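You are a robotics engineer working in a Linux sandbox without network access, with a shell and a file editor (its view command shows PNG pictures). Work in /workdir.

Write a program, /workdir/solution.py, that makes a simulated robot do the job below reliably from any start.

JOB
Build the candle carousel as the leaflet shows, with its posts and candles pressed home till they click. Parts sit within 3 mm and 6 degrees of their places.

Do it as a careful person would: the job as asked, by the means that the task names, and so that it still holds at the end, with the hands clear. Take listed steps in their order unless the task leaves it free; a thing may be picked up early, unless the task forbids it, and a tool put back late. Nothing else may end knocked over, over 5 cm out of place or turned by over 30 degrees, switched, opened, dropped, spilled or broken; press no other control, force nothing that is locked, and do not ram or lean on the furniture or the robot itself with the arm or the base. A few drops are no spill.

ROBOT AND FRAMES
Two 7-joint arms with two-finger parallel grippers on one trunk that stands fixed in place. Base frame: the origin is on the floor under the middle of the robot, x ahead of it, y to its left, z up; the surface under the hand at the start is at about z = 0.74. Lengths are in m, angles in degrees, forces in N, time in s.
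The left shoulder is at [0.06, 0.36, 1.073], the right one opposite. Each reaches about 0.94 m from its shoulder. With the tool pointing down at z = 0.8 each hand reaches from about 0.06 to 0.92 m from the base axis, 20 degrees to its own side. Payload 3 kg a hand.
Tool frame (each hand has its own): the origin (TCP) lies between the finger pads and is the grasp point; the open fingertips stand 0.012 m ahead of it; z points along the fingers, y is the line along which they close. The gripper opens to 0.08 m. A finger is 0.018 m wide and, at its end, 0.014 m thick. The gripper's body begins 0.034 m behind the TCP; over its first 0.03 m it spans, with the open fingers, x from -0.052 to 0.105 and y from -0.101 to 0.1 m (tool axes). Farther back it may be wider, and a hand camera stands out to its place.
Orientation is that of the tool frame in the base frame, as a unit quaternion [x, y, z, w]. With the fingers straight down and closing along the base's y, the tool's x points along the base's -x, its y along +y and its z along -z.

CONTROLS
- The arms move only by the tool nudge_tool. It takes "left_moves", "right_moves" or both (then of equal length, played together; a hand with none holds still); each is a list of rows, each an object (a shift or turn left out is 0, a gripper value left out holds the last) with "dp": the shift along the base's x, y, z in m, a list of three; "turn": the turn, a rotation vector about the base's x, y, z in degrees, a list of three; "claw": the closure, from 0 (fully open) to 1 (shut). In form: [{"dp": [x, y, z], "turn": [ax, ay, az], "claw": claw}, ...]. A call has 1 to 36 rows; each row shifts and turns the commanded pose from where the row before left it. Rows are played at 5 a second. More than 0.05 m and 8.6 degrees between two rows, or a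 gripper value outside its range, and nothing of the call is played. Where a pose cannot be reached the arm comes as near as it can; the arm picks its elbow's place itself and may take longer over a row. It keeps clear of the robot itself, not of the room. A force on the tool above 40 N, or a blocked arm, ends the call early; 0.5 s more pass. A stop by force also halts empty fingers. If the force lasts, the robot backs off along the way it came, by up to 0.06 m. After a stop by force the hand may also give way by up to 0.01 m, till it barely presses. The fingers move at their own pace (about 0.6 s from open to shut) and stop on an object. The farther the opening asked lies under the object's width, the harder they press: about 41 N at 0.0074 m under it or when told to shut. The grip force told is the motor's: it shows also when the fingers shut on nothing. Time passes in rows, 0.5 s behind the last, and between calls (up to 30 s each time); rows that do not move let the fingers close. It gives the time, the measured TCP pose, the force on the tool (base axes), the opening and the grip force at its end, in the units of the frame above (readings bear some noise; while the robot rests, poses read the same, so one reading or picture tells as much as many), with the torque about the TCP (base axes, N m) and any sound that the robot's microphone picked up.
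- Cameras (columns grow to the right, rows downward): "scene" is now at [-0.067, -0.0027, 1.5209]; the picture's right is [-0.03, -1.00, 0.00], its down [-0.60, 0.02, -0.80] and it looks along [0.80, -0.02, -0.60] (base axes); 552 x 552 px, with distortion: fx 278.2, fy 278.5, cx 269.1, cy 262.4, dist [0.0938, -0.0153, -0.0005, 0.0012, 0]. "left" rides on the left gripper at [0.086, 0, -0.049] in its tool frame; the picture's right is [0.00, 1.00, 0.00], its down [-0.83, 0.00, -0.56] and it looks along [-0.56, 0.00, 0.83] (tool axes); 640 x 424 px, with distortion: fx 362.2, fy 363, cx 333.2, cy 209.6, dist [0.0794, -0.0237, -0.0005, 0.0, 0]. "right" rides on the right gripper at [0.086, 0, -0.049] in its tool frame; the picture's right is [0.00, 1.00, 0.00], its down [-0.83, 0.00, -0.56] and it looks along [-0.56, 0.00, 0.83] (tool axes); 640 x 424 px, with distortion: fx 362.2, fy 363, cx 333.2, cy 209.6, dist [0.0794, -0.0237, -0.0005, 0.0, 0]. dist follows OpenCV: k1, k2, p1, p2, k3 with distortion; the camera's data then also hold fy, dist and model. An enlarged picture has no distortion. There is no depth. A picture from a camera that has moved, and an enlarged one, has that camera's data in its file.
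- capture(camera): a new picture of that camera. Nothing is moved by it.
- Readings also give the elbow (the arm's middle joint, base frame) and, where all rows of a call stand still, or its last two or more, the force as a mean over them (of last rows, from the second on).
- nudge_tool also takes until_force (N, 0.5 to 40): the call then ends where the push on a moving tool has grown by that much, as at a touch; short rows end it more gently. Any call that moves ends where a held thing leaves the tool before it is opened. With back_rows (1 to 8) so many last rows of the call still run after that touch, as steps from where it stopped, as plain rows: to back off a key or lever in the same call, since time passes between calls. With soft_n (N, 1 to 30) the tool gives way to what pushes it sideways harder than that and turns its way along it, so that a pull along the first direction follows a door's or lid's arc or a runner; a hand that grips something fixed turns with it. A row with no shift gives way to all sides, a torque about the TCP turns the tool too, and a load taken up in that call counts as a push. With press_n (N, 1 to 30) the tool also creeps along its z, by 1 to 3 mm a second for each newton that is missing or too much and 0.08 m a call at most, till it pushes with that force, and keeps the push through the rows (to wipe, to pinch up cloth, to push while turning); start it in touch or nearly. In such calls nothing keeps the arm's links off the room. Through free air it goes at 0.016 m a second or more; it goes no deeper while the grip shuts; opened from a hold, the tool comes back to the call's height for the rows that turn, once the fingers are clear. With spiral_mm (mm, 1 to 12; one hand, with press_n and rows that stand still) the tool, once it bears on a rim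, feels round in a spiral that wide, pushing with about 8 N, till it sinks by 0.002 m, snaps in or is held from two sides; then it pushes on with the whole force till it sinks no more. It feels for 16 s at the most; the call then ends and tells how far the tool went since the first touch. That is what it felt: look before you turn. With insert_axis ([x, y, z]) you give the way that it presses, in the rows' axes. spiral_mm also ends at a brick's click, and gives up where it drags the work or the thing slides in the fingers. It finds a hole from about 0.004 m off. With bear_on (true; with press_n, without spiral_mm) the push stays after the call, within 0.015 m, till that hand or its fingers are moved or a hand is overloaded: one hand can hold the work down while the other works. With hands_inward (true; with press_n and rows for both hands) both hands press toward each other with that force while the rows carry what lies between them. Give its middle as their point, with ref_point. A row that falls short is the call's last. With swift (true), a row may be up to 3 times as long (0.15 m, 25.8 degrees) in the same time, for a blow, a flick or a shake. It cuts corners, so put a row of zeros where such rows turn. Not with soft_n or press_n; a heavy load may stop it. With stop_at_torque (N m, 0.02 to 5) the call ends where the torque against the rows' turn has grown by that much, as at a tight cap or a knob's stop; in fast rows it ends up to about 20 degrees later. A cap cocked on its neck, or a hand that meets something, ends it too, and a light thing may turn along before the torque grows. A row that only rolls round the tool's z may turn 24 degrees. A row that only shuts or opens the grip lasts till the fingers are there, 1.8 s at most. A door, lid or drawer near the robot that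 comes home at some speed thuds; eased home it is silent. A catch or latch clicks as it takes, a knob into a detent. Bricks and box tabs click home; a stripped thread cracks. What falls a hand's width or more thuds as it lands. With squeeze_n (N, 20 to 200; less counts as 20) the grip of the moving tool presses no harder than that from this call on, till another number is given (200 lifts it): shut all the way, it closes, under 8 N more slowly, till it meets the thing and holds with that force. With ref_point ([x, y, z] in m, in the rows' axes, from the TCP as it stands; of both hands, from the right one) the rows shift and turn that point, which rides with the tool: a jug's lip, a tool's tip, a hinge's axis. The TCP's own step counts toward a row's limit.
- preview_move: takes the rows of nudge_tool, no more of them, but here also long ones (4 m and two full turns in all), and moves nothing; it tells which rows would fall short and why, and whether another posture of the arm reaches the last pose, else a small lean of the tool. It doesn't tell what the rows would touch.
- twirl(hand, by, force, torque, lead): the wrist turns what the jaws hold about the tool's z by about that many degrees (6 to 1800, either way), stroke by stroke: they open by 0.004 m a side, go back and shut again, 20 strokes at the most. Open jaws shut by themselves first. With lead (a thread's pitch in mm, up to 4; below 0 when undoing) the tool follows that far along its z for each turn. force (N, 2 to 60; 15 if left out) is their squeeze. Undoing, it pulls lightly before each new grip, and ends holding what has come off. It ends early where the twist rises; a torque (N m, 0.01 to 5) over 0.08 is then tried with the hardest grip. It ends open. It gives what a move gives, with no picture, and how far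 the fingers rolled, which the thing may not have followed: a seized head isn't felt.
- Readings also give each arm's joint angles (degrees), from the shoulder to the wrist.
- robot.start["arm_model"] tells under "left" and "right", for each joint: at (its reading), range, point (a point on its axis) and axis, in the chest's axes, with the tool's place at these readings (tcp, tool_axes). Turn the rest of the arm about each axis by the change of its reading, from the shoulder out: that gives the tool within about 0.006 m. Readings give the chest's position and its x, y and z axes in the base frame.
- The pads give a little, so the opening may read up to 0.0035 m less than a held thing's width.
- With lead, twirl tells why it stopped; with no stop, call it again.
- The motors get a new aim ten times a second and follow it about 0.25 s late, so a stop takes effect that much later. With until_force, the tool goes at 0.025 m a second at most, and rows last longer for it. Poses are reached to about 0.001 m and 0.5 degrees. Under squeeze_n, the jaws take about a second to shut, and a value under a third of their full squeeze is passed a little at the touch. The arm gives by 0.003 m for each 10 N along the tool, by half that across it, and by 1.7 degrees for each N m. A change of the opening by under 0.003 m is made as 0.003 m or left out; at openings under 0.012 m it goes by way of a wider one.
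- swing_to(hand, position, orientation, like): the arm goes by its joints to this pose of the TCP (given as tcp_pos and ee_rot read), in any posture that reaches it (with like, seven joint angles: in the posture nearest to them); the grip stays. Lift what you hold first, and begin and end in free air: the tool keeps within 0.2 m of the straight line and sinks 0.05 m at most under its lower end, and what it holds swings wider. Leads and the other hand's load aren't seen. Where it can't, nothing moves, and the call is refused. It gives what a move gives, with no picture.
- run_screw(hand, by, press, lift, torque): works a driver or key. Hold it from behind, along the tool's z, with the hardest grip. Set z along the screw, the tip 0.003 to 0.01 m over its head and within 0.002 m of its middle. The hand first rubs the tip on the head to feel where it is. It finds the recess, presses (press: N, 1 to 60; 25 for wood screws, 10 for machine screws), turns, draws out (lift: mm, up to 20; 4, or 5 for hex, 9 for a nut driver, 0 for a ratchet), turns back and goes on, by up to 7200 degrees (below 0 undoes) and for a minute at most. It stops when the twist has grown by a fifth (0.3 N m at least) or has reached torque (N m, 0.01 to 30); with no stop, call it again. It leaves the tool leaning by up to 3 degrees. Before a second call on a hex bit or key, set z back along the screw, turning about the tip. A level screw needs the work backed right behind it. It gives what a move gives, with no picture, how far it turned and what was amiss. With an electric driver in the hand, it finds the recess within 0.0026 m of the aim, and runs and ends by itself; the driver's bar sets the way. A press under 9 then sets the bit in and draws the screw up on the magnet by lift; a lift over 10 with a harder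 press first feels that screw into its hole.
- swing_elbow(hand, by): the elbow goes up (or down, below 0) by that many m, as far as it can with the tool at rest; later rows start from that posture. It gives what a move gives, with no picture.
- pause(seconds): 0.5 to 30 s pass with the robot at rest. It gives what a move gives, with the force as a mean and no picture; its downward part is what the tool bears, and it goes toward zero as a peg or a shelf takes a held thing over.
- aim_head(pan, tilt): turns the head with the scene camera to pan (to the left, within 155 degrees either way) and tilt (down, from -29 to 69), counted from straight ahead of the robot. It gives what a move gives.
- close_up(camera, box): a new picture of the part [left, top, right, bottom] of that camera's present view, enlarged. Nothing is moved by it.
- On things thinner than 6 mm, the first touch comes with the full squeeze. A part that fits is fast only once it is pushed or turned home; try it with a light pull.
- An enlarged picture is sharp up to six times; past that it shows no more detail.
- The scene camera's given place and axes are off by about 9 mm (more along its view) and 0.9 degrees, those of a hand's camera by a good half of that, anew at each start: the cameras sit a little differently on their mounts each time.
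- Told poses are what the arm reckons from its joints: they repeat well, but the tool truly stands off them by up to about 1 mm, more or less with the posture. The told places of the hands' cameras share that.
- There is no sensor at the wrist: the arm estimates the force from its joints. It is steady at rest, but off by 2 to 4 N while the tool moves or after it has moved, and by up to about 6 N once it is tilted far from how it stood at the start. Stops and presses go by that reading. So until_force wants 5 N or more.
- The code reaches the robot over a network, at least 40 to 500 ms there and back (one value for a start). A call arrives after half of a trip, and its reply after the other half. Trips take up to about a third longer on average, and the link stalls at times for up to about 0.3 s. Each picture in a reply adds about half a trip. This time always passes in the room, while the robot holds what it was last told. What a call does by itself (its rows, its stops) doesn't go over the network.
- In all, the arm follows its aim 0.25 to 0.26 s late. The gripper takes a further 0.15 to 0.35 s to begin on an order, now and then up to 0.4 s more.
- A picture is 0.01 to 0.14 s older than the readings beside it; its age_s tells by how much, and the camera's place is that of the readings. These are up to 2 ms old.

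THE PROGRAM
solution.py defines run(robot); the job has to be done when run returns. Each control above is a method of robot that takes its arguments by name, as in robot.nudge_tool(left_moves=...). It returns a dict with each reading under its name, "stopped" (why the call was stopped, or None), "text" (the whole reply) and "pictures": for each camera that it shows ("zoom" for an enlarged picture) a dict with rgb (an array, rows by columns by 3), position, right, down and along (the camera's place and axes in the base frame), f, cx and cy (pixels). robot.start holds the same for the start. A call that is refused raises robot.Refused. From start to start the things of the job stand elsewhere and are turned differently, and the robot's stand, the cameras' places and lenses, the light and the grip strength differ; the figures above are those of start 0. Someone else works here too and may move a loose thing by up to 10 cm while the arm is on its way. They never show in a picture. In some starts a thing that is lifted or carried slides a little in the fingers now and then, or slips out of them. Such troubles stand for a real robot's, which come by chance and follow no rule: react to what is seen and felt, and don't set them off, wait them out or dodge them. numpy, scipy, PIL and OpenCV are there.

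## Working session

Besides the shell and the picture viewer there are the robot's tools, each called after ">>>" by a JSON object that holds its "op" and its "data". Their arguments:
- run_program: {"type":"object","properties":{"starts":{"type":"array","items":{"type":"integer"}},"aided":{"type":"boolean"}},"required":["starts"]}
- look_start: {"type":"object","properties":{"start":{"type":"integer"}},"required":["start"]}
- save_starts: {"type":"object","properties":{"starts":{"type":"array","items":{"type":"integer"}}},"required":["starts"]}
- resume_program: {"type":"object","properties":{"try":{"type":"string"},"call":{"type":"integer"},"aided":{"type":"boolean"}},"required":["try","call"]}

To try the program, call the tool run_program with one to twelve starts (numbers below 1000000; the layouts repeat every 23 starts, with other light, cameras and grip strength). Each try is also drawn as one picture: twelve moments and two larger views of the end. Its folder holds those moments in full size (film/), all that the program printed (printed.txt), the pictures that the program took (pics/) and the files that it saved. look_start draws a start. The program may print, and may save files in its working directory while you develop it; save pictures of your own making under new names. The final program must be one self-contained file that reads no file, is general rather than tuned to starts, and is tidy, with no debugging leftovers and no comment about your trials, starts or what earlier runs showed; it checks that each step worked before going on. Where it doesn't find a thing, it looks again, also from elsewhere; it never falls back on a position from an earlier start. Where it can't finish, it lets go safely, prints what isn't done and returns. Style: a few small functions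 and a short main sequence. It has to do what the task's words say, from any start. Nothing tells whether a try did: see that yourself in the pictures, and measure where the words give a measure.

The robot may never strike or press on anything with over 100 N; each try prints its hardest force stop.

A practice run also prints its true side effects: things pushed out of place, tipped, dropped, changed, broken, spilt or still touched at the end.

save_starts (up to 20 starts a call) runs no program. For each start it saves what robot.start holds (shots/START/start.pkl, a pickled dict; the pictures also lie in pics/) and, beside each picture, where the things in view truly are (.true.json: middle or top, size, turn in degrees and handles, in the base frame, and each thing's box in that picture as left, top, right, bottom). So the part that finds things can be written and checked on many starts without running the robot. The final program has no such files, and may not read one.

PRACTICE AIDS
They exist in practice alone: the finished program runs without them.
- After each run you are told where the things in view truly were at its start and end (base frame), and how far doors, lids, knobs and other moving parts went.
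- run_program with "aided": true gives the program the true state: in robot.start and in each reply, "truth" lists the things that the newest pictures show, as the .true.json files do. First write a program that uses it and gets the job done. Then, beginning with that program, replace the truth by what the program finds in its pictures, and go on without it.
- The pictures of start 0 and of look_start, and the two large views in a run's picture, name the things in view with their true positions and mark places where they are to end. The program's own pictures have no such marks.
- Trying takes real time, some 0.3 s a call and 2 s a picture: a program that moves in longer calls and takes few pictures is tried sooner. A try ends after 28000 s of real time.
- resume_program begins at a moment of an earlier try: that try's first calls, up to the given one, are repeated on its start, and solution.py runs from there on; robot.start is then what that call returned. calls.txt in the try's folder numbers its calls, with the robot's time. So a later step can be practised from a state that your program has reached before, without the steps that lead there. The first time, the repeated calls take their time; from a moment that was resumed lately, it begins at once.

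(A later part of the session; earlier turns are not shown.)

```bash
cd /workdir && cat src/a_geometry.py src/b_vision.py
```

```text
"""Builds the candle carousel in the order of its leaflet.

The parts are found by fitting their outlines to the hand cameras' pictures. Over its seat, a held
part and the work are measured in the same picture; the part is then lowered by feel and checked.
"""
import itertools
from contextlib import suppress
from dataclasses import dataclass
from operator import itemgetter

import cv2
import numpy as np
from numpy.linalg import inv, norm
from scipy.optimize import least_squares
from scipy.spatial import KDTree
from scipy.spatial.distance import cdist
from scipy.spatial.transform import Rotation

MM = 0.001
TABLE = 0.74
MAT = TABLE + 6 * MM
TABLE_AREA = (0.38, 1.0), (-0.62, 0.70)
CAMERA = 0.086, 0, -0.049     # its place in the tool frame
FOREARM = 0.07                # its radius
first = itemgetter(0)


class Trouble(Exception):
    """A step did not go as it should."""


class OutOfReach(Trouble):
    """An arm fell short of its aim."""


# ---------------------------------------------------------------- poses (4 x 4 matrices)

def frame(position=(0, 0, 0), rotation=np.eye(3)):
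    pose = np.eye(4)
    pose[:3, :3], pose[:3, 3] = rotation, position
    return pose


def turned(axis, degrees):
    return frame(rotation=Rotation.from_euler(axis, degrees, degrees=True).as_matrix())


def twist(step):
    return frame(step[:3], Rotation.from_rotvec(step[3:]).as_matrix())


def raised(pose, height):
    return frame((0, 0, height)) @ pose


def at_height(pose, z):
    return raised(pose, z - pose[2, 3])


def apply(pose, points):
    return np.asarray(points, float) @ pose[:3, :3].T + pose[:3, 3]


def apart(a, b):
    return norm(a[:3, 3] - b[:3, 3])


def unit(vector):
    return vector / norm(vector)


def lean(a, b=np.eye(4)):
    """The angle between the z axes of two poses, in degrees."""
    return np.degrees(np.arccos(np.clip(a[:3, 2] @ b[:3, 2], -1, 1)))


def spin(pose):
    """How far a pose is turned about z, in degrees."""
    return np.degrees(np.arctan2(-pose[0, 1], pose[1, 1]))


def wrapped(degrees, period=360):
    return (degrees + period / 2) % period - period / 2


def nearest_twin(pose, other, period):
    """pose, turned about its z by whole periods (0: by any angle) till it is most like other."""
    angle = spin(inv(pose) @ other)
    return pose @ turned("z", angle - wrapped(angle, period) if period else angle)


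def unrolled(pose):
    """A lying pose, rolled about its z till its x points down."""
    return frame(pose[:3, 3]) @ turned("z", np.degrees(np.arctan2(pose[1, 2], pose[0, 2]))) @ turned("y", lean(pose))


def tool_attitude(yaw, pitch):
    """Fingers down, then swung forward by pitch; at yaw 0 the camera is on the robot's side."""
    return turned("z", yaw) @ turned("y", 180 - pitch)


def around(radius, count, start=0):
    angles = np.radians(start + np.arange(count) * 360 / count)
    return radius * np.c_[np.cos(angles), np.sin(angles)]


def square(pose, reach):
    """The spans along x and y that lie within reach of a pose."""
    return [(at - reach, at + reach) for at in pose[:2, 3]]


def grid(*axes):
    return np.array(list(itertools.product(*axes)))


# ---------------------------------------------------------------- shapes

def spread(rows, counts):
    """Each row repeated count times, with evenly spaced shares between 0 and 1."""
    counts = np.ceil(counts).astype(int)
    index = np.repeat(np.arange(len(rows)), counts)
    rank = np.arange(len(index)) - np.repeat(np.cumsum(counts) - counts, counts)
    return rows[index], (rank + 0.5) / counts[index]


def box(x, y, z, pose=np.eye(4)):
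    """A box from its spans in mm, as (pose of its middle, half sizes)."""
    low, high = np.array([x, y, z]).T * MM
    return pose @ frame((low + high) / 2), abs(high - low) / 2


SOFT = "no visible rim"


class Shape:
    """Turned profiles (x, y, [(radius, z), ...]), further rims and straight edges in mm, and boxes."""

    def __init__(self, lathes=(), rims=(), lines=(), boxes=()):
        cones = [(x, y, *a[:2], *b[:2]) for x, y, profile in lathes
                 for a, b in zip(profile, profile[1:]) if b[1] > a[1]]
        rims = [(x, y, *a) for x, y, profile in lathes for a in profile if SOFT not in a] + list(rims)
        self.cones = np.reshape(cones, (-1, 6)) * MM
        self.rims = np.reshape(rims, (-1, 4)) * MM
        self.lines = np.reshape(lines, (-1, 2, 3)) * MM
        self.boxes = [(inv(pose), half) for pose, half in boxes]
        lattice = grid(np.linspace(-1, 1, 5), np.linspace(-1, 1, 5), (-1, 1))
        self.cloud = np.vstack([self.fixed_edges(5 * MM)[0], self.skin(5 * MM)]
                               + [apply(pose, lattice * half) for pose, half in boxes])
        self.radius, self.height = self.cones[:, 2].max(initial=0), self.cones[:, 5].max(initial=0)

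    def skin(self, spacing):
        cones, share = spread(self.cones, (self.cones[:, 5] - self.cones[:, 3]) / spacing)
        levels = np.c_[cones[:, :2], cones[:, 2:4] + share[:, None] * (cones[:, 4:] - cones[:, 2:4])]
        return self.circles(levels, spacing)[0]

    @staticmethod
    def circles(rims, spacing):
        rims, share = spread(rims, np.clip(2 * np.pi * rims[:, 2] / spacing, 10, 140))
        x, y, r, z = rims.T
        c, s = np.cos(2 * np.pi * share), np.sin(2 * np.pi * share)
        return np.c_[x + r * c, y + r * s, z], np.c_[-s, c, 0 * c]

    def fixed_edges(self, spacing):
        points, along = self.circles(self.rims, spacing)
        lines, share = spread(self.lines, norm(self.lines[:, 1] - self.lines[:, 0], axis=1) / spacing)
        way = lines[:, 1] - lines[:, 0]
        return (np.vstack([points, lines[:, 0] + share[:, None] * way]),
                np.vstack([along, way / norm(way, axis=1)[:, None]]))

    def edges(self, eye, spacing):
        """Points on the edges that show from eye, and their directions, counterclockwise round the body."""
        edges = [self.fixed_edges(spacing)]
        cones, share = spread(self.cones, (self.cones[:, 5] - self.cones[:, 3]) / spacing / 1.5)
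        x, y, r0, z0, r1, z1 = cones.T
        slope, r, z = (r1 - r0) / (z1 - z0), r0 + share * (r1 - r0), z0 + share * (z1 - z0)
        graze = (r0 + slope * (eye[2] - z0)) / np.hypot(eye[0] - x, eye[1] - y)
        real = abs(graze) < 1
        for side in (-1, 1):
            angle = np.arctan2(eye[1] - y, eye[0] - x) + side * np.arccos(np.clip(graze, -1, 1))
            c, s = np.cos(angle), np.sin(angle)
            edges.append((np.c_[x + r * c, y + r * s, z][real], side * np.c_[slope * c, slope * s, 1 + 0 * c][real]))
        points, along = (np.vstack(column) for column in zip(*edges))
        shown = ~self.hides(points, eye, -0.12 * MM)
        return points[shown], along[shown]

    def hides(self, points, eye, grow):
        """Which points lie behind the shape, swollen by grow, as seen from eye."""
        x, y, r0, z0, r1, z1 = self.cones.T
        px, py, pz = points.T[:, :, None]
        dx, dy, dz = (eye - points + 1e-9).T[:, :, None]
        ends = np.array([z0 - grow - pz, z1 + grow - pz]) / dz
        near, far = np.maximum(ends.min(0), 0), np.minimum(ends.max(0), 1)
        slope = (r1 - r0) / (z1 - z0)
        r, dr = r0 + grow + slope * (pz - z0), slope * dz
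        a = dx * dx + dy * dy - dr * dr
        b = (px - x) * dx + (py - y) * dy - r * dr
        c = (px - x) ** 2 + (py - y) ** 2 - r * r
        deepest = np.min([(a * t + 2 * b) * t + c for t in (near, far, np.clip(-b / a, near, far))], axis=0)
        hidden = ((far > near) & (deepest < 0)).any(1)
        for to_box, half in self.boxes:
            start = apply(to_box, points)
            ends = np.array([-half - grow - start, half + grow - start]) / (apply(to_box, eye) - start + 1e-9)
            hidden |= np.maximum(ends.min(0).max(1), 0) < np.minimum(ends.max(0).min(1), 1)
        return hidden

    def lowest(self, pose):
        return apply(pose, self.cloud)[:, 2].min()

    def lying(self):
        """The pose in which it comes to rest on its side: with its centre of mass as low as can be."""
        poses = [turned("y", tilt) @ frame((0, 0, -0.4 * self.height)) for tilt in np.arange(80, 110, 0.5)]
        pose = max(poses, key=self.lowest)
        return raised(pose, -self.lowest(pose))

    def distance(self, points):
        """The least distance from the points to the shape's boxes."""
        gaps = [np.maximum(abs(apply(to_box, points)) - half, 0) for to_box, half in self.boxes]
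        return np.sqrt(min((gap * gap).sum(1).min(initial=1) for gap in gaps))


def fingers(opening):
    spans = [side * (opening / MM / 2 + np.array([0, 14, 7, 27])) for side in (-1, 1)]
    return [piece for y in spans for piece in (box((-9, 9), y[:2], (-10, 12)), box((-11, 11), y[2:], (-34, -10)))]


def hand_shape(opening):
    """The gripper with its camera and wrist, in the tool frame."""
    return Shape(boxes=fingers(opening) + [
        box((-21, 21), (-104, 104), (-70, -34)), box((-27, 27), (-104, 104), (-135, -70)),
        box((-52, -21), (-18, 18), (-90, -50)), box((76, 117), (-17, 17), (-92, -62)),
        box((93, 108), (-17, 17), (-62, -52)), box((27, 76), (-6, 6), (-110, -78)),
        box((-48, 70), (-70, 70), (-260, -112))])


# ---------------------------------------------------------------- the kit

@dataclass(eq=False)
class Kind:
    name: str
    shape: Shape
    colours: tuple        # the first is the most telling
    count: int = 1
    fold: int = 0         # turns that leave it the same; 0: any
    grip: float = 0       # height of the grasp over its foot
    width: float = 0      # its thickness there
    mouths: tuple = ()    # its heights over its seat where it meets a hole or a pin
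    sunk: float = 0       # how much of it its stand may hide
    stand: Shape = None   # what keeps it upright on the mat
    clicks: bool = False
    topples: bool = False


def base_shape():
    disc = [(104, 0, SOFT), (106, 4, SOFT), (106, 16, SOFT), (103, 20)]
    pin = [(8, 20), (8, 24), (2.9, 24, SOFT), (2.9, 35, SOFT), (2, 36, SOFT)]
    cup = [(15, 22, SOFT), (16, 23), (10.5, 23, SOFT), (10.5, 37)]
    dowel = [(3.9, 20, SOFT), (3.9, 32.8), (2.7, 34, SOFT)]
    return Shape([(0, 0, disc), (0, 0, pin)] + [(x, y, cup) for x, y in around(86, 4)]
                 + [(x, y, dowel) for x, y in around(66, 4, 45)])


def turntable_shape():
    peg = [(2.9, 6, SOFT), (2.9, 13), (2, 14, SOFT)]
    return Shape([(0, 0, [(46, 0), (46, 6), (11, 6), (11, 30)])] + [(x, y, peg) for x, y in around(31, 3)],
                 rims=[(0, 0, 3.5, 30)])


def cross_shape():
    arms = [turned("z", yaw) for yaw in range(0, 360, 90)]
    sides = [(56, 6.8, 9.1), (14, 6.8, 9.1)], [(14, -6.8, 9.1), (56, -6.8, 9.1)]
    return Shape([(0, 0, [(14, 0, SOFT), (14, 24)])] + [(x, y, [(11, 0), (11, 10)]) for x, y in around(66, 4)],
                 lines=[apply(arm, side) for arm in arms for side in sides],
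                 boxes=[box((12, 57), (-6.6, 6.6), (0, 9), arm) for arm in arms])


def wheel_shape():
    spokes = [turned("z", yaw) for yaw in range(0, 360, 45)]
    sides = [(88, 15.3, 18.1), (20, 5.6, 13)], [(20, -5.6, 9.1), (88, -15.3, 4)]
    blade = frame((0, 0, 10.5 * MM)) @ turned("x", 25)
    return Shape([(0, 0, [(16, 0, SOFT), (16, 22), (12, 22, SOFT), (12, 40), (6, 46)])],
                 lines=[apply(spoke, side) for spoke in spokes for side in sides],
                 boxes=[box(x, (-y, y), (-0.3, 0.3), spoke @ blade) for spoke in spokes
                        for x, y in (((16, 45), 5), ((45, 70), 9.5), ((70, 102), 13.5))])


def turned_shape(*profile):
    return Shape([(0, 0, profile)])


BASE = Kind("base", base_shape(), ("brown", "brass", "wood"), fold=4, grip=37 * MM, width=21 * MM)
TURNTABLE = Kind("turntable", turntable_shape(), ("wood", "brown"), fold=3,
                 grip=28 * MM, width=22 * MM, mouths=(12 * MM,))
FIR = Kind("fir", turned_shape((11, 0, SOFT), (11, 10, SOFT), (13, 11.3), (8.2, 24, SOFT), (10.6, 25.3),
                               (6.3, 36.5, SOFT), (7.6, 38.6), (1, 55, SOFT)),
           ("green",), count=2, grip=32 * MM, width=21 * MM, mouths=(8 * MM,), topples=True)
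SNOWMAN = Kind("snowman", turned_shape((11, 0), (11, 12, SOFT), (12.1, 16.6, SOFT), (12.1, 22.3, SOFT), (8.4, 29),
                                       (8.4, 32), (8.7, 34.3, SOFT), (8.7, 39, SOFT), (7, 43, SOFT), (9, 43),
                                       (9, 45), (6, 45, SOFT), (6, 54)),
               ("grey", "red"), grip=25 * MM, width=24 * MM, mouths=(8 * MM,), topples=True)
POST = Kind("post", turned_shape((10.5, 0), (10.5, 16), (8, 16, SOFT), (8, 20, SOFT), (9.1, 22.8), (8, 25, SOFT),
                                 (8, 99, SOFT), (10.5, 99), (10.5, 105), (3.9, 105), (3.9, 115), (2, 117, SOFT)),
            ("wood",), count=4, grip=88 * MM, width=16 * MM, mouths=(14 * MM,),
            stand=turned_shape((4, 0), (4, 14)), clicks=True, topples=True)
CROSS = Kind("cross", cross_shape(), ("brown",), fold=4, grip=24 * MM, width=28 * MM, mouths=(12 * MM,))
SPINDLE = Kind("spindle", turned_shape((1.8, 0), (2.9, 2), (2.9, 116, SOFT), (8, 116), (8, 132),
                                       (2.9, 132, SOFT), (2.9, 148.8), (1.8, 150, SOFT)),
               ("brass", "wood"), grip=130 * MM, width=16 * MM, mouths=(113 * MM, 18 * MM),
               sunk=25 * MM, stand=turned_shape((10, 0), (10, 24)), topples=True)
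CANDLE = Kind("candle", turned_shape((5, 0), (7, 2), (7, 64), (2, 70, SOFT), (0.6, 70, SOFT), (0.6, 76, SOFT)),
              ("red",), count=4, grip=56 * MM, width=14 * MM, mouths=(14 * MM,),
              sunk=18 * MM, stand=turned_shape((13, 0), (13, 18)), clicks=True, topples=True)
WHEEL = Kind("vane wheel", wheel_shape(), ("wood", "brown"), fold=8, grip=37 * MM, width=24 * MM, mouths=(18 * MM,))
KIT = BASE, TURNTABLE, WHEEL, CROSS, POST, CANDLE, FIR, SPINDLE, SNOWMAN


class Part:
    """A part whose pose is kept relative to what carries it: another part, a hand or nothing."""

    def __init__(self, kind, pose):
        self.kind, self.shape = kind, kind.shape
        self.carrier, self.local = None, pose
        self.taken_from = self.gripped = None

    @property
    def pose(self):
        return self.local if self.carrier is None else self.carrier.pose @ self.local

    @pose.setter
    def pose(self, pose):
        self.local = pose if self.carrier is None else inv(self.carrier.pose) @ pose

    @property
    def middle(self):
        return apply(self.pose, (0, 0, self.shape.height / 2))

    @property
    def fallen(self):
        return lean(self.pose) > 45

    def pass_to(self, carrier):
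        pose = self.pose
        self.carrier = carrier
        self.pose = pose


# ---------------------------------------------------------------- seeing

SEEN = 0.4                # the least agreement at which a part counts as seen


def colour_masks(rgb, white):
    red, green, blue = np.log(cv2.GaussianBlur(rgb.astype(np.float32), (0, 0), 1) + 4).transpose(2, 0, 1)
    a, b = red - green - white[0], green - blue - white[1]
    return {"wood": (a > 0.08) & (a < 0.33) & (b > a + 0.03) & (b < 0.65),
            "brown": (a > 0.32) & (a < 0.8) & (b > 0.15) & (b < 0.7),
            "brass": (a > 0.1) & (b > 0.6),
            "green": (a < -0.15) & (b > 0.15),
            "red": (a > 0.7) & (b < 0.4),
            "grey": (abs(a) < 0.13) & (abs(b) < 0.11)}


def white_point(rgb):
    """The colour cast of a picture that shows much of the pale table."""
    red, green, blue = np.log(cv2.GaussianBlur(rgb.astype(np.float32), (0, 0), 2) + 4).transpose(2, 0, 1)
    casts = np.dstack([red - green, green - blue])
    pale = (abs(casts - (0, 0.07)) < 0.17).all(2) & (green > np.median(green))
    return np.median(casts[pale], axis=0) if pale.any() else np.zeros(2)


class View:
    """A picture with its camera's pose and lens, and the hand that shows in it."""

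    def __init__(self, picture, pose, white, hand):
        self.pose, self.hand = pose, hand
        self.lens = picture["f"], picture.get("fy", picture["f"]), picture["cx"], picture["cy"]
        self.distortion = picture.get("dist", [0] * 5)
        self.size = np.array(picture["rgb"].shape[1::-1])
        self.image = cv2.GaussianBlur(picture["rgb"].astype(np.float32), (0, 0), 0.7)
        self.masks = colour_masks(picture["rgb"], white)

    def pixels(self, points):
        p = apply(inv(self.pose), points)
        x, y = np.clip(p[..., :2] / np.maximum(p[..., 2:], MM), -1.5, 1.5).T
        k1, k2, p1, p2, k3 = self.distortion
        q = x * x + y * y
        gain = 1 + q * (k1 + q * (k2 + q * k3))
        fx, fy, cx, cy = self.lens
        return np.array([cx + fx * (x * gain + 2 * p1 * x * y + p2 * (q + 2 * x * x)),
                         cy + fy * (y * gain + p1 * (q + 2 * y * y) + 2 * p2 * x * y)]).T

    def inside(self, uv):
        return ((uv > 3) & (uv < self.size - 4)).all(-1)

    def lookup(self, image, uv):
        u, v = np.clip(np.round(uv), 0, self.size - 1).astype(int).T
        return image[v, u].T

    def tint(self, colours):
        """Where one of the colours is at most three pixels away."""
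        mask = np.any([self.masks[colour] for colour in colours], axis=0).astype(np.uint8)
        return cv2.dilate(mask, np.ones((7, 7), np.uint8))

    def shows(self, points, screens):
        """Which points lie in the picture and behind none of the screens."""
        shown = self.inside(self.pixels(points))
        for screen in [self.hand, *screens]:
            back = inv(screen.pose)
            shown[shown] = ~screen.shape.hides(apply(back, points[shown]), apply(back, self.pose[:3, 3]), MM)
        return shown

    def outline(self, part, scene, move=np.eye(4), spacing=1.5 * MM):
        """The visible edge points of a part, their pixels and normals, and their share of all."""
        pose = move @ part.pose
        points, along = part.shape.edges(apply(inv(pose), self.pose[:3, 3]), spacing)
        if part.carrier is None and not part.fallen:
            points, along = (column[points[:, 2] >= part.kind.sunk] for column in (points, along))
        points, along = apply(pose, points), along @ pose[:3, :3].T
        shown = self.shows(points, [other for other in scene if other is not part])
        uv = self.pixels(points[shown])
        tangent = self.pixels((points + 1e-4 * along)[shown]) - uv
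        normal = tangent[:, ::-1] * (1, -1) / (norm(tangent, axis=1)[:, None] + 1e-12)
        return points[shown], uv, normal, shown.mean()

    def edges_near(self, uv, normal, reach):
        """Offset and clearness (0 to 1) of the best colour step along each normal, within reach pixels."""
        t = np.arange(-reach - 1, reach + 1.01, 0.5)
        line = uv[:, None] + t[:, None] * normal[:, None]
        aside = normal[:, None, ::-1] * (1, -1)
        profile = np.mean([cv2.remap(self.image, (line + k * aside).astype(np.float32), None, cv2.INTER_CUBIC,
                                     borderMode=cv2.BORDER_REPLICATE) for k in (-1, 0, 1)], axis=0)
        slope = norm(profile[:, 2:] - profile[:, :-2], axis=2) / np.sqrt(profile.mean((1, 2)) + 8)[:, None]
        a, b, c, t = slope[:, :-2], slope[:, 1:-1], slope[:, 2:], t[2:-2]
        merit = ((b >= a) & (b > c)) * np.minimum(b, 1 + b / 10) * np.exp(-(t / reach) ** 2)
        best = np.arange(len(uv)), merit.argmax(1)
        a, b, c, found = a[best], b[best], c[best], merit[best] > 0
        offset = t[best[1]] + found * 0.25 * (a - c) / np.minimum(a - 2 * b + c, -1e-6)
        return offset, found * np.clip((b - 0.2) / 0.5, 0, 1)

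    def edge_maps(self, colours, scene):
        """For eight directions, how much each pixel lies near such an edge of these colours that is not the scene's."""
        gx, gy = (cv2.Sobel(self.image, -1, dx, 1 - dx) / 8 for dx in (1, 0))
        whole, tint, maps = (gx * gx + gy * gy).sum(2) + 1e-3, self.tint(colours), []
        for part in scene:
            for u, v in self.outline(part, scene)[1]:
                cv2.circle(tint, (round(u), round(v)), 2, 0, -1)
        for c, s in around(1, 16)[:8]:
            energy = ((c * gx + s * gy) ** 2).sum(2)
            clear = np.clip(np.sqrt(energy / (self.image.mean(2) + 8)) / 0.7 - 0.3, 0, 1)
            response = (clear * (energy / whole) ** 3 * tint).astype(np.float32)
            maps.append(cv2.GaussianBlur(cv2.dilate(response, np.ones((3, 3))), (0, 0), 1))
        return np.array(maps)


def agreement(views, members, scene):
    """The share of the parts' visible outline that the pictures bear out; 0 if too little shows.

    Edges of a rare direction count more, so that the ends of a slim part matter beside its sides.
    """
    marks, weights = [0], [1e-6]
    for view, part in itertools.product(views, members):
        _, uv, normal, share = view.outline(part, scene)
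        if share > 0.2:
            offset, clear = view.edges_near(uv, normal, 2)
            offset -= np.clip(np.median(offset), -0.7, 0.7)
            tint, direction = view.lookup(view.tint(part.kind.colours), uv), octant(normal)
            marks.extend(clear * tint * np.exp(-(offset / 1.3) ** 2))
            weights.extend(np.bincount(direction)[direction] ** -0.7)
    return np.average(marks, weights=weights)


def plausible(views, part, scene):
    """Whether the pictures show enough of a part, and most of that has its colours."""
    points = apply(part.pose, part.shape.cloud[part.shape.cloud[:, 2] >= part.kind.sunk])
    tinted = np.concatenate([view.lookup(view.tint(part.kind.colours), view.pixels(points[view.shows(points, scene)]))
                             for view in views])
    return len(tinted) > 0.7 * len(points) and tinted.mean() > 0.62


def octant(normals):
    return np.round(np.arctan2(normals[:, 1], normals[:, 0]) / np.pi * 8).astype(int) % 8


def fit(views, members, scene, pivot, freedom, reaches=(10, 8, 6, 4, 3, 2, 2, 2)):
    """Moves the first of the members, which carries the rest, till their outlines lie on the pictures' edges.

    freedom: the likely size of that move along and about the axes of pivot, in mm and degrees.
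    A seventh unknown lets the outlines swell, so that a blurred width is not taken for a distance.
    """
    scale = np.r_[np.multiply(freedom[:3], MM), np.radians(freedom[3:])]
    state = np.zeros(7)

    def move(values):
        return pivot @ twist(values[:6] * scale) @ inv(pivot)

    for reach in reaches:
        matrix, pull = np.eye(7), -state
        probes = [move(state + 1e-3 * axis) @ inv(move(state)) for axis in np.eye(7)[:6]]
        for view, part in itertools.product(views, members):
            points, uv, normal, _ = view.outline(part, scene, move(state))
            if len(uv):
                offset, clear = view.edges_near(uv + state[6] * normal, normal, reach)
                weight = clear / (1 + (3 * offset / reach) ** 2) / reach ** 2
                slopes = [((view.pixels(apply(probe, points)) - uv) * normal).sum(1) * 1e3 for probe in probes]
                slopes = np.array(slopes + [np.ones(len(uv))])
                matrix, pull = matrix + slopes * weight @ slopes.T, pull + slopes @ (weight * offset)
        state = state + np.linalg.solve(matrix, pull)
    members[0].pose = move(state) @ members[0].pose


def best_fit(views, members, scene, starts, pivot, freedom):
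    """Fits from one start after another till the pictures agree well, and tells how well.

    The first start is the likeliest: another has to beat it clearly.
    """
    part, fits = members[0], []
    for part.pose in starts:
        fit(views, members, scene, pivot(), freedom)
        mark = agreement(views, members, scene)
        fits.append((mark + (0 if fits else 0.1), mark, part.pose))
        if fits[-1][0] > 0.72:
            break
    _, mark, part.pose = max(fits, key=first)
    return mark


def fit_resting(views, part, scene, rise=2, doubt=0):
    """Measures a part that rests within doubt of where it is believed to; tells how well the pictures agree."""
    pose, tilt = part.pose, 3
    if not (part.kind in (SPINDLE, WHEEL) or lean(pose) > 4):
        pose, tilt = frame(pose[:3, 3]) @ turned("z", spin(pose)), 0.3
    shifts = sorted(grid(*[np.arange(-doubt, doubt + MM, 4 * MM)] * 2, [0]), key=norm)
    mark = best_fit(views, [part], scene, [frame(shift) @ pose for shift in shifts],
                    lambda: frame(part.middle), (4, 4, rise, tilt, tilt, 8))
    if part.fallen:
        part.pose = unrolled(part.pose)
    return mark


def lies_reversed(view, candle):
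    """Whether a fallen candle is pointed where its foot is believed to be, and blunt at its other end."""
    across, along = np.arange(-8, 8.1, 0.5), np.arange(-12, 85, 0.5)
    red = view.lookup(view.masks["red"], view.pixels(apply(candle.pose, grid([0], across, along) * MM)))
    widths = red.reshape(len(across), -1).sum(0) / 2
    widths = widths[widths > 1.5]
    return len(widths) > 100 and widths[:8].mean() < 9 and widths[-8:].mean() > 10


def attitudes(kind, fallen):
    """Poses in which a part may rest on a surface, with its middle over the origin."""
    if fallen:
        lying = kind.shape.lying()
        return [turned("z", yaw) @ lying for yaw in range(0, 360, 8)]
    if kind.fold:
        return [turned("z", yaw) for yaw in np.arange(0, 360 / kind.fold, 12 if kind is TURNTABLE else 4.5)]
    return [np.eye(4)]


def search(view, kind, level, area=TABLE_AREA, fallen=False, scene=()):
    """Parts of a kind that may rest at this level within an area, judged roughly, the likeliest first."""
    cell, maps, ways, rough = 0.04, view.edge_maps(kind.colours, scene), attitudes(kind, fallen), []
    shifts = grid(*[np.linspace(-cell / 2, cell / 2, 19)] * 2)
    for x, y in grid(*(np.arange(low, high + cell / 2, cell) for low, high in area)):
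        about = view.pixels(np.c_[shifts * 1.5 + (x, y), np.full(len(shifts), level + 0.015 + kind.sunk)])
        if not view.lookup(view.masks[kind.colours[0]], about[view.inside(about)]).any():
            continue
        for attitude in ways:
            part = Part(kind, frame((x, y, level)) @ attitude)
            points, uv, normal, share = view.outline(part, [], spacing=4 * MM)
            if share < 0.5:
                continue
            slopes = np.stack([view.pixels(points + MM * axis) - uv for axis in np.eye(3)[:2]], 1) / MM
            u, v = np.clip(np.round(uv[:, None] + shifts @ slopes), 0, view.size - 1).astype(int).T
            marks = maps[octant(normal), v, u].mean(1)
            part.pose = frame((*shifts[marks.argmax()], 0)) @ part.pose
            rough.append((marks.max(), part))
    chosen = []
    for _, part in sorted(rough, key=first, reverse=True):
        if len(chosen) < 4 + 3 * kind.count and all(apart(part.pose, other.pose) > 0.012 for other in chosen):
            chosen.append(part)
    return chosen


def strays(view, views, kind, area, scene):
    """Parts that may have dropped anywhere and anyhow, each fitted at several heights along its line of sight."""
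    for fallen in {False, kind.topples}:
        for part in search(view, kind, MAT + 8 * MM, area, fallen, scene)[:3]:
            sight, middle = view.pose[:3, 3] - part.middle, frame((0, 0, kind.shape.height / 2))
            starts = [frame(sight / sight[2] * rise * MM) @ part.pose @ middle @ turned("y", prop) @ inv(middle)
                      for prop, rise in grid((0, 20, -20) if fallen else [0], (-9, 0, 9, 18, 27))]
            best_fit(views, [part], scene, starts, lambda: frame(part.middle), (4, 4, 5, 8, 8, 8))
            yield part


def sight_base(view, expected):
    """The best fit of the base in one picture, near an expected pose: its mark, pose and outline points."""
    def starts():
        yield expected
        for rise in 0, -0.012, 0.012, -0.024, 0.024:
            for guess in search(view, BASE, TABLE + rise, square(expected, 0.02))[:2]:
                yield nearest_twin(guess.pose, expected, 90)

    seen = Part(BASE, expected)
    mark = best_fit([view], [seen], [], starts(), lambda: seen.pose, (8, 8, 8, 2, 2, 4))
    return mark, seen.pose, view.outline(seen, [])[0][::10]


def solve_mount(views, believed):
    """The correction of a camera's pose, and the pose of the base, that make all its pictures agree."""
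    level = frame((*believed[:2, 3], TABLE)) @ turned("z", spin(believed))
    likely = np.r_[[6 * MM] * 3, [0.015] * 3, 0.02, 0.02, MM, 0.002, 0.002, 0.1]

    def expected(view, values):
        return view.pose @ inv(view.pose @ twist(values[:6])) @ level @ twist(values[6:])

    def misfit(values):
        errors = [(view.pixels(apply(expected(view, values) @ inv(pose), points)) - view.pixels(points)).ravel()
                  * 4 / np.sqrt(len(points)) for view, _, pose, points in sightings]
        return np.concatenate([values / likely, *errors])

    values = np.zeros(12)
    for _ in range(3):
        sightings = [(view, *sight_base(view, expected(view, values))) for view in views]
        enough = max([0.55] + [0.8 * mark for _, mark, *_ in sightings])
        sightings = [sighting for sighting in sightings if sighting[1] > enough]
        values = least_squares(misfit, values, x_scale=0.01).x
    if len(sightings) < 3:
        raise Trouble("a hand's camera does not see the base well")
    return twist(values[:6]), level @ twist(values[6:])
```

```bash
cd /workdir && cat src/c_hand.py src/d_bench.py
```

```text
# ---------------------------------------------------------------- a hand

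VANTAGES = [              # for calibrating a camera: yaw, pitch, and the hand's offset to its own side
    (65, 5, 0), (45, -15, 0), (25, 25, 0), (-5, -12, -0.1), (-5, -12, 0.12),
    (-45, 20, 0), (-75, -10, 0.08), (-105, 5, -0.08)]


def rows_along(poses):
    return [{"dp": (b - a)[:3, 3].tolist(),
             "turn": Rotation.from_matrix(b[:3, :3] @ a[:3, :3].T).as_rotvec(degrees=True).tolist()}
            for a, b in zip(poses, poses[1:])]


@dataclass
class Body:
    shape: Shape
    pose: np.ndarray


class Hand:
    """One arm with its gripper and its camera."""

    def __init__(self, robot, name):
        self.robot, self.name, self.side = robot, name, 1 if name == "left" else -1
        self.rest = frame((0.30, 0.66 * self.side, 1.10)) @ tool_attitude(0, 0)
        self.showing = frame((0.55, 0.08 * self.side, 1.0)) @ tool_attitude(0, 0)
        self.posture = robot.start[f"{name}_joint angles"]
        self.white = white_point(robot.start["pictures"][name]["rgb"])
        self.shoulder = np.array([0.06, 0.36 * self.side, 1.073])
        self.mount, self.clicked, self.mishaps = np.eye(4), False, []
        self.read(robot.start)

    def read(self, reply):
        readings = "tcp_pos", "ee_rot", "joint angles", "gripper_width", "grasp_force"
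        position, attitude, joints, self.opening, self.squeeze = (reply[f"{self.name}_{key}"] for key in readings)
        self.pose = frame(position, Rotation.from_quat(attitude).as_matrix())
        self.twisted = max(abs(joints[0]), abs(joints[2])) > 75
        self.clicked |= any(line.startswith("heard") and "snap" in line for line in reply["text"].splitlines())

    def play(self, rows, **options):
        """Plays rows, and tells whether they ran to their end."""
        for begin in range(0, len(rows), 36):
            reply = self.robot.nudge_tool(**{f"{self.name}_moves": rows[begin:begin + 36]}, **options)
            self.read(reply)
            if reply["stopped"]:
                return False
        return True

    def path(self, start, end, stride=0.035, step=7.5):
        """Poses from start to end; the hand turns the way round that its wrist allows."""
        yaw, turn = spin(start), wrapped(spin(end) - spin(start))
        if abs(turn) > 45:
            rolled = self.roll(end) - self.roll(start)
            turn = rolled + wrapped(turn - rolled)
        tilts = [(turned("z", -spin(pose)) @ pose)[:3, :3] for pose in (start, end)]
        swing = Rotation.from_matrix(tilts[1] @ tilts[0].T).as_rotvec()
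        rows = 1 + int(max(apart(start, end) / stride, np.hypot(turn, np.degrees(norm(swing))) / step))
        return [frame(start[:3, 3] + share * (end - start)[:3, 3]) @ turned("z", yaw + share * turn)
                @ frame(rotation=Rotation.from_rotvec(share * swing).as_matrix() @ tilts[0])
                for share in np.linspace(0, 1, rows + 1)]

    def can_follow(self, stops):
        """Whether the robot's preview finds every pose on the way through these stops in reach."""
        poses = [self.pose]
        for stop in stops:
            poses += self.path(poses[-1], stop, stride=0.25, step=30)[1:]
        with suppress(self.robot.Refused):
            return "fall short" not in self.robot.preview_move(**{f"{self.name}_moves": rows_along(poses)})["text"]
        return False

    def move(self, target, stride=0.035, **options):
        return self.play(rows_along(self.path(self.pose, target, stride)), **options)

    def lower(self, target):
        """Goes slowly to target, or till it touches something."""
        self.move(target, stride=3 * MM, until_force=7)

    def go(self, target, **options):
        """Moves through free air, and makes sure that the hand got there."""
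        for _ in range(3):
            stopped = not self.move(target, **options)
            if apart(self.pose, target) < 3 * MM and lean(self.pose, target) < 2:
                return
            if stopped:
                raise Trouble(f"the {self.name} hand was stopped on its way")
        raise OutOfReach(f"the {self.name} hand does not reach its aim")

    def park(self):
        """Goes up and aside, where the other arm has no business, and untwists the shoulder."""
        self.move(at_height(self.pose, max(self.pose[2, 3], 1.08)))
        self.move(self.rest)
        with suppress(self.robot.Refused):
            self.read(self.robot.swing_to(hand=self.name, position=self.rest[:3, 3].tolist(),
                                          orientation=[0, 1, 0, 0], like=self.posture))
        self.go(self.rest)

    def set_opening(self, width):
        """Opens or shuts the fingers, anew if a jolt has halted them."""
        for _ in range(3):
            if self.play([{"claw": 1 - width / 0.08}]):
                return

    def holds(self, part):
        return part.carrier is self and self.opening > 3 * MM and self.squeeze > 10

    def look(self):
        self.play([{}] * 2)
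        picture = self.robot.capture(camera=self.name)["pictures"][self.name]
        axes = Rotation.from_matrix(np.c_[picture["right"], picture["down"], picture["along"]]).as_matrix()
        camera = frame(apply(self.pose, CAMERA), axes) @ self.mount
        return View(picture, camera, self.white, Body(Shape(boxes=fingers(self.opening)), self.pose))

    def wrist(self, pose):
        """For a tool pose, with the elbow up: the way from shoulder to wrist, and the forearm's direction."""
        tool, offset = pose[:3, 2], 0
        for _ in range(4):
            x, y, z = arm = apply(pose, (0, 0, -0.207)) - offset - self.shoulder
            length, level = norm(arm), np.hypot(x, y)
            dip = np.arccos(min((length ** 2 + 0.0476) / (0.786 * length), 1)) + 0.212 - np.arctan2(z, level)
            forearm = np.array([x / level * np.cos(dip), y / level * np.cos(dip), -np.sin(dip)])
            offset = 0.088 * unit(forearm - forearm @ tool * tool)
        return arm, forearm

    def balls(self, pose):
        """The middles of balls that enclose the wrist and the forearm near it, wherever the elbow is."""
        arm = self.wrist(pose)[0]
        back, across = -unit(arm), unit(np.array([-arm[1], arm[0], 0]))
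        return self.shoulder + arm + grid((0, 0.06, 0.12), (0, -0.06, 0.06)) @ [back, across]

    def roll(self, pose):
        """How far the last joint stands from the middle of its range, counted like the tool's yaw."""
        x, y, _ = self.wrist(pose)[1] @ pose[:3, :3]
        return wrapped(45 * self.side - np.degrees(np.arctan2(y, -x)))

    def strain(self, pose):
        """A cost that grows as a tool pose nears the arm's limits or earlier mishaps; endless out of reach."""
        arm, forearm = self.wrist(pose)
        bend, tilt = np.degrees(np.arccos(forearm @ pose[:3, 2])), 180 - lean(pose)
        across = max(0.6 - self.side * pose[1, 3], 0)
        repeats = sum(norm((pose - bad)[:2, 3]) < 0.03 and norm((pose - bad)[:3, :3]) < 0.6 for bad in self.mishaps)
        if norm(arm) > 0.712 or bend < 8 or tilt > 60 or across > 1.02 or repeats > 2:
            return np.inf
        roll = abs(self.roll(pose))
        return np.inf if roll > 133 else ((max(norm(arm) - 0.62, 0) / 0.05) ** 3 + (max(35 - bend, 0) / 12) ** 2
                                          + (roll / 110) ** 6 + (tilt / 20) ** 2 + 2 * across ** 2 + 3 * repeats)

    def calibrate(self, base):
        """Learns how the camera really sits on the hand, from pictures of the base from several sides."""
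        views, homeward = [], unit((self.shoulder - base.middle) * (1, 1, 0))
        for yaw, pitch, aside in VANTAGES:
            facing = tool_attitude(yaw * self.side, pitch) @ frame((0.03, aside * self.side, -0.22))
            poses = [frame(base.middle + homeward * back) @ facing for back in np.arange(0, 0.17, 0.02)]
            for pose in [pose for pose in poses if self.strain(pose) < 7][:1]:
                self.go(pose)
                views.append(self.look())
        correction, base.pose = solve_mount(views, base.pose)
        self.mount = self.mount @ correction


# ---------------------------------------------------------------- the work place

LOOKOUTS = [              # x, y to the hand's own side, z, yaw to that side, pitch; one list for each round
    [(0.50, 0.14, 1.05, 0, 0), (0.50, 0.36, 1.05, 0, 0)],
    [(0.58, 0.04, 1.10, 30, -10), (0.58, 0.40, 1.08, -45, -10)],
    [(0.42, 0.08, 1.16, 0, -12), (0.66, 0.26, 1.08, -85, -15)]]


class Bench:
    """The two hands and all that is known of the parts."""

    def __init__(self, robot):
        self.hands = Hand(robot, "left"), Hand(robot, "right")
        self.parts, self.stands, self.area = [], [], TABLE_AREA

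    def all_of(self, *kinds):
        return [part for part in self.parts if part.kind in kinds]

    def loose(self, *kinds):
        return [part for part in self.all_of(*kinds) if part.carrier is None]

    def unbuilt(self, kind):
        return kind.count - sum(isinstance(part.carrier, Part) for part in self.all_of(kind))

    def missing(self):
        return [kind for kind in KIT if len(self.all_of(kind)) < kind.count]

    @property
    def base(self):
        return self.all_of(BASE)[0]

    def cloud(self, but=None):
        """Points on everything that stands on the table."""
        bodies = [part for part in self.parts if part is not but and part.carrier not in self.hands] + self.stands
        return np.vstack([np.zeros((0, 3))] + [apply(body.pose, body.shape.cloud) for body in bodies])

    def free_places(self, part, cloud):
        """Poses among the stands where a part, turned about the upright, would rest clear of the cloud."""
        homes, things = np.array([stand.pose[:2, 3] for stand in self.stands]), KDTree(cloud[:, :2])
        for x, y, yaw in grid(*map(np.arange, homes.min(0), homes.max(0), (0.04, 0.04)), range(0, 360, 30)):
            pose = frame((x, y, MAT)) @ turned("z", yaw) @ part.pose
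            gaps, _ = things.query(apply(pose, part.shape.cloud[::4])[:, :2])
            if apart(pose, self.base.pose) > 0.12 and gaps.min() > 0.015:
                yield pose

    def other(self, hand):
        return self.hands[hand is self.hands[0]]

    def make_way(self, hand):
        other = self.other(hand)
        if apart(other.pose, other.rest) > 0.02:
            other.park()

    def safe_height(self, hand, target):
        """The height at which the hand and its load get to above target, clear of all that stands about."""
        def cells(points):
            return tuple(np.clip((points[:, :2] + 1) * 100, 0, 249).astype(int).T)

        cloud, skyline = self.cloud(), np.full((250, 250), MAT + 0.025)
        np.maximum.at(skyline, cells(cloud), cloud[:, 2])
        loads = [apply(part.local, part.shape.cloud[::3]) for part in self.parts if part.carrier is hand]
        skyline = cv2.dilate(skyline, np.ones((9, 9) if loads else (29, 29)))
        body = np.vstack([hand_shape(hand.opening).cloud] + loads)
        swept = np.vstack([points for pose in hand.path(at_height(hand.pose, 1), at_height(target, 1), 0.015)
                           for points in (apply(pose, body), hand.balls(pose) - (0, 0, FOREARM))]) - (0, 0, 1)
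        return max((skyline[cells(swept)] - swept[:, 2]).max() + 0.025, target[2, 3])

    def travel(self, hand, target):
        """Up, and across to above target; an arm that falls short gets there from its resting posture."""
        def cross_over():
            height = self.safe_height(hand, target)
            if height > hand.pose[2, 3] + MM:
                hand.go(at_height(hand.pose, height))
            hand.go(at_height(target, height))

        self.make_way(hand)
        try:
            cross_over()
        except OutOfReach:
            hand.park()
            cross_over()

    def overview(self, lookouts):
        views = []
        middle = self.base.pose[1, 3] if self.parts else 0
        for hand, (x, y, z, yaw, pitch) in itertools.product(self.hands, lookouts):
            pose = frame((x, middle + y * hand.side, z)) @ tool_attitude(yaw * hand.side, pitch)
            self.travel(hand, pose)
            hand.go(pose)
            views.append(hand.look())
        return views

    def find_base(self):
        """Finds the base, and calibrates both hand cameras on it."""
        for lookouts in LOOKOUTS:
            sightings = [(fit_resting([view], part, [], rise=8), part) for view in self.overview(lookouts[:1])
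                         for part in search(view, BASE, TABLE)[:3]]
            mark, base = max(sightings, key=first, default=(0, None))
            if mark > 0.5:
                self.parts = [base]
                with suppress(Trouble):
                    for hand in self.hands:
                        self.travel(hand, hand.pose)
                        hand.calibrate(base)
                    return
        raise Trouble("the cameras do not make out the base")

    def locate_work(self, view):
        """Measures the base with all that is built on it; looks for it if it has been moved."""
        def starts():
            yield believed
            for guess in search(view, BASE, TABLE, square(believed, 0.12)):
                yield nearest_twin(guess.pose, believed, 90)

        base, believed = self.base, self.base.pose
        rigid = [base] + [part for part in self.all_of(POST, CROSS, CANDLE) if part.carrier is base]
        if max(view.outline(part, self.parts)[3] for part in rigid) < 0.25:
            return
        mark = best_fit([view], rigid, self.parts, starts(), lambda: base.pose, (4, 4, 1, 0.2, 0.2, 4))
        if mark < (SEEN if apart(base.pose, believed) < 5 * MM else 0.5):
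            base.pose = believed
            raise Trouble("the base is not where it was")
        for turntable in self.all_of(TURNTABLE):
            if turntable.carrier is base:
                riders = [part for part in self.parts if part.carrier is turntable]
                fit([view], [turntable] + riders, self.parts, turntable.pose, (0.3, 0.3, 0.3, 0.3, 0.3, 15))

    def survey(self, hints=(), rounds=1):
        """Looks the table over, so many rounds at least, till every part is accounted for; returns the pictures."""
        views, guesses = [], list(hints)
        for done, (lookouts, enough) in enumerate(zip(LOOKOUTS, (0.55, 0.48, SEEN)), 1):
            fresh = self.overview(lookouts)
            views += fresh
            for view in sorted(fresh, key=lambda view: view.outline(self.base, [])[3])[-2:]:
                with suppress(Trouble):
                    self.locate_work(view)
            for part in self.loose(*KIT[1:]):
                if fit_resting(views, part, self.parts, rise=0, doubt=4 * MM) < enough:
                    self.parts.remove(part)
                    guesses.append(part)
            guesses += [part for kind in self.missing() for view in fresh
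                        for part in search(view, kind, MAT, self.area, scene=self.parts)]
            self.admit(guesses, views, 0.6)
            guesses += [part for kind in self.missing() for view in fresh
                        for part in strays(view, views, kind, self.area, self.parts)]
            self.admit(guesses, views, enough)
            if done >= rounds and not self.missing():
                self.note_stands()
                return views
        raise Trouble(f"a {self.missing()[0].name} is nowhere to be seen")

    def note_stands(self):
        """Notes, once, the stands that stay behind on the mats, and the area round them where parts may end up."""
        if not self.stands:
            self.stands = [Body(part.kind.stand, part.pose) for part in self.parts if part.kind.stand]
            spots = np.array([stand.pose[:2, 3] for stand in self.stands])
            self.area = np.c_[spots.min(0) - 0.12, spots.max(0) + 0.12]

    def admit(self, guesses, views, enough):
        """Takes for the missing parts those guesses that the pictures bear out best."""
        sightings = [(fit_resting(views, part, self.parts, rise=5), part) for part in guesses
                     if part.kind in self.missing()]
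        for mark, part in sorted(sightings, key=first, reverse=True):
            alone = all(norm(part.middle - other.middle) > (0.025 if other.kind is part.kind else 0.016)
                        for other in self.parts)
            buried = norm((part.middle - self.base.middle)[:2]) < 0.1 and part.shape.lowest(part.pose) < TABLE + 0.015
            wanted = mark > enough and part.kind in self.missing()
            if wanted and alone and not buried and plausible(views, part, self.parts):
                self.parts.append(part)
```

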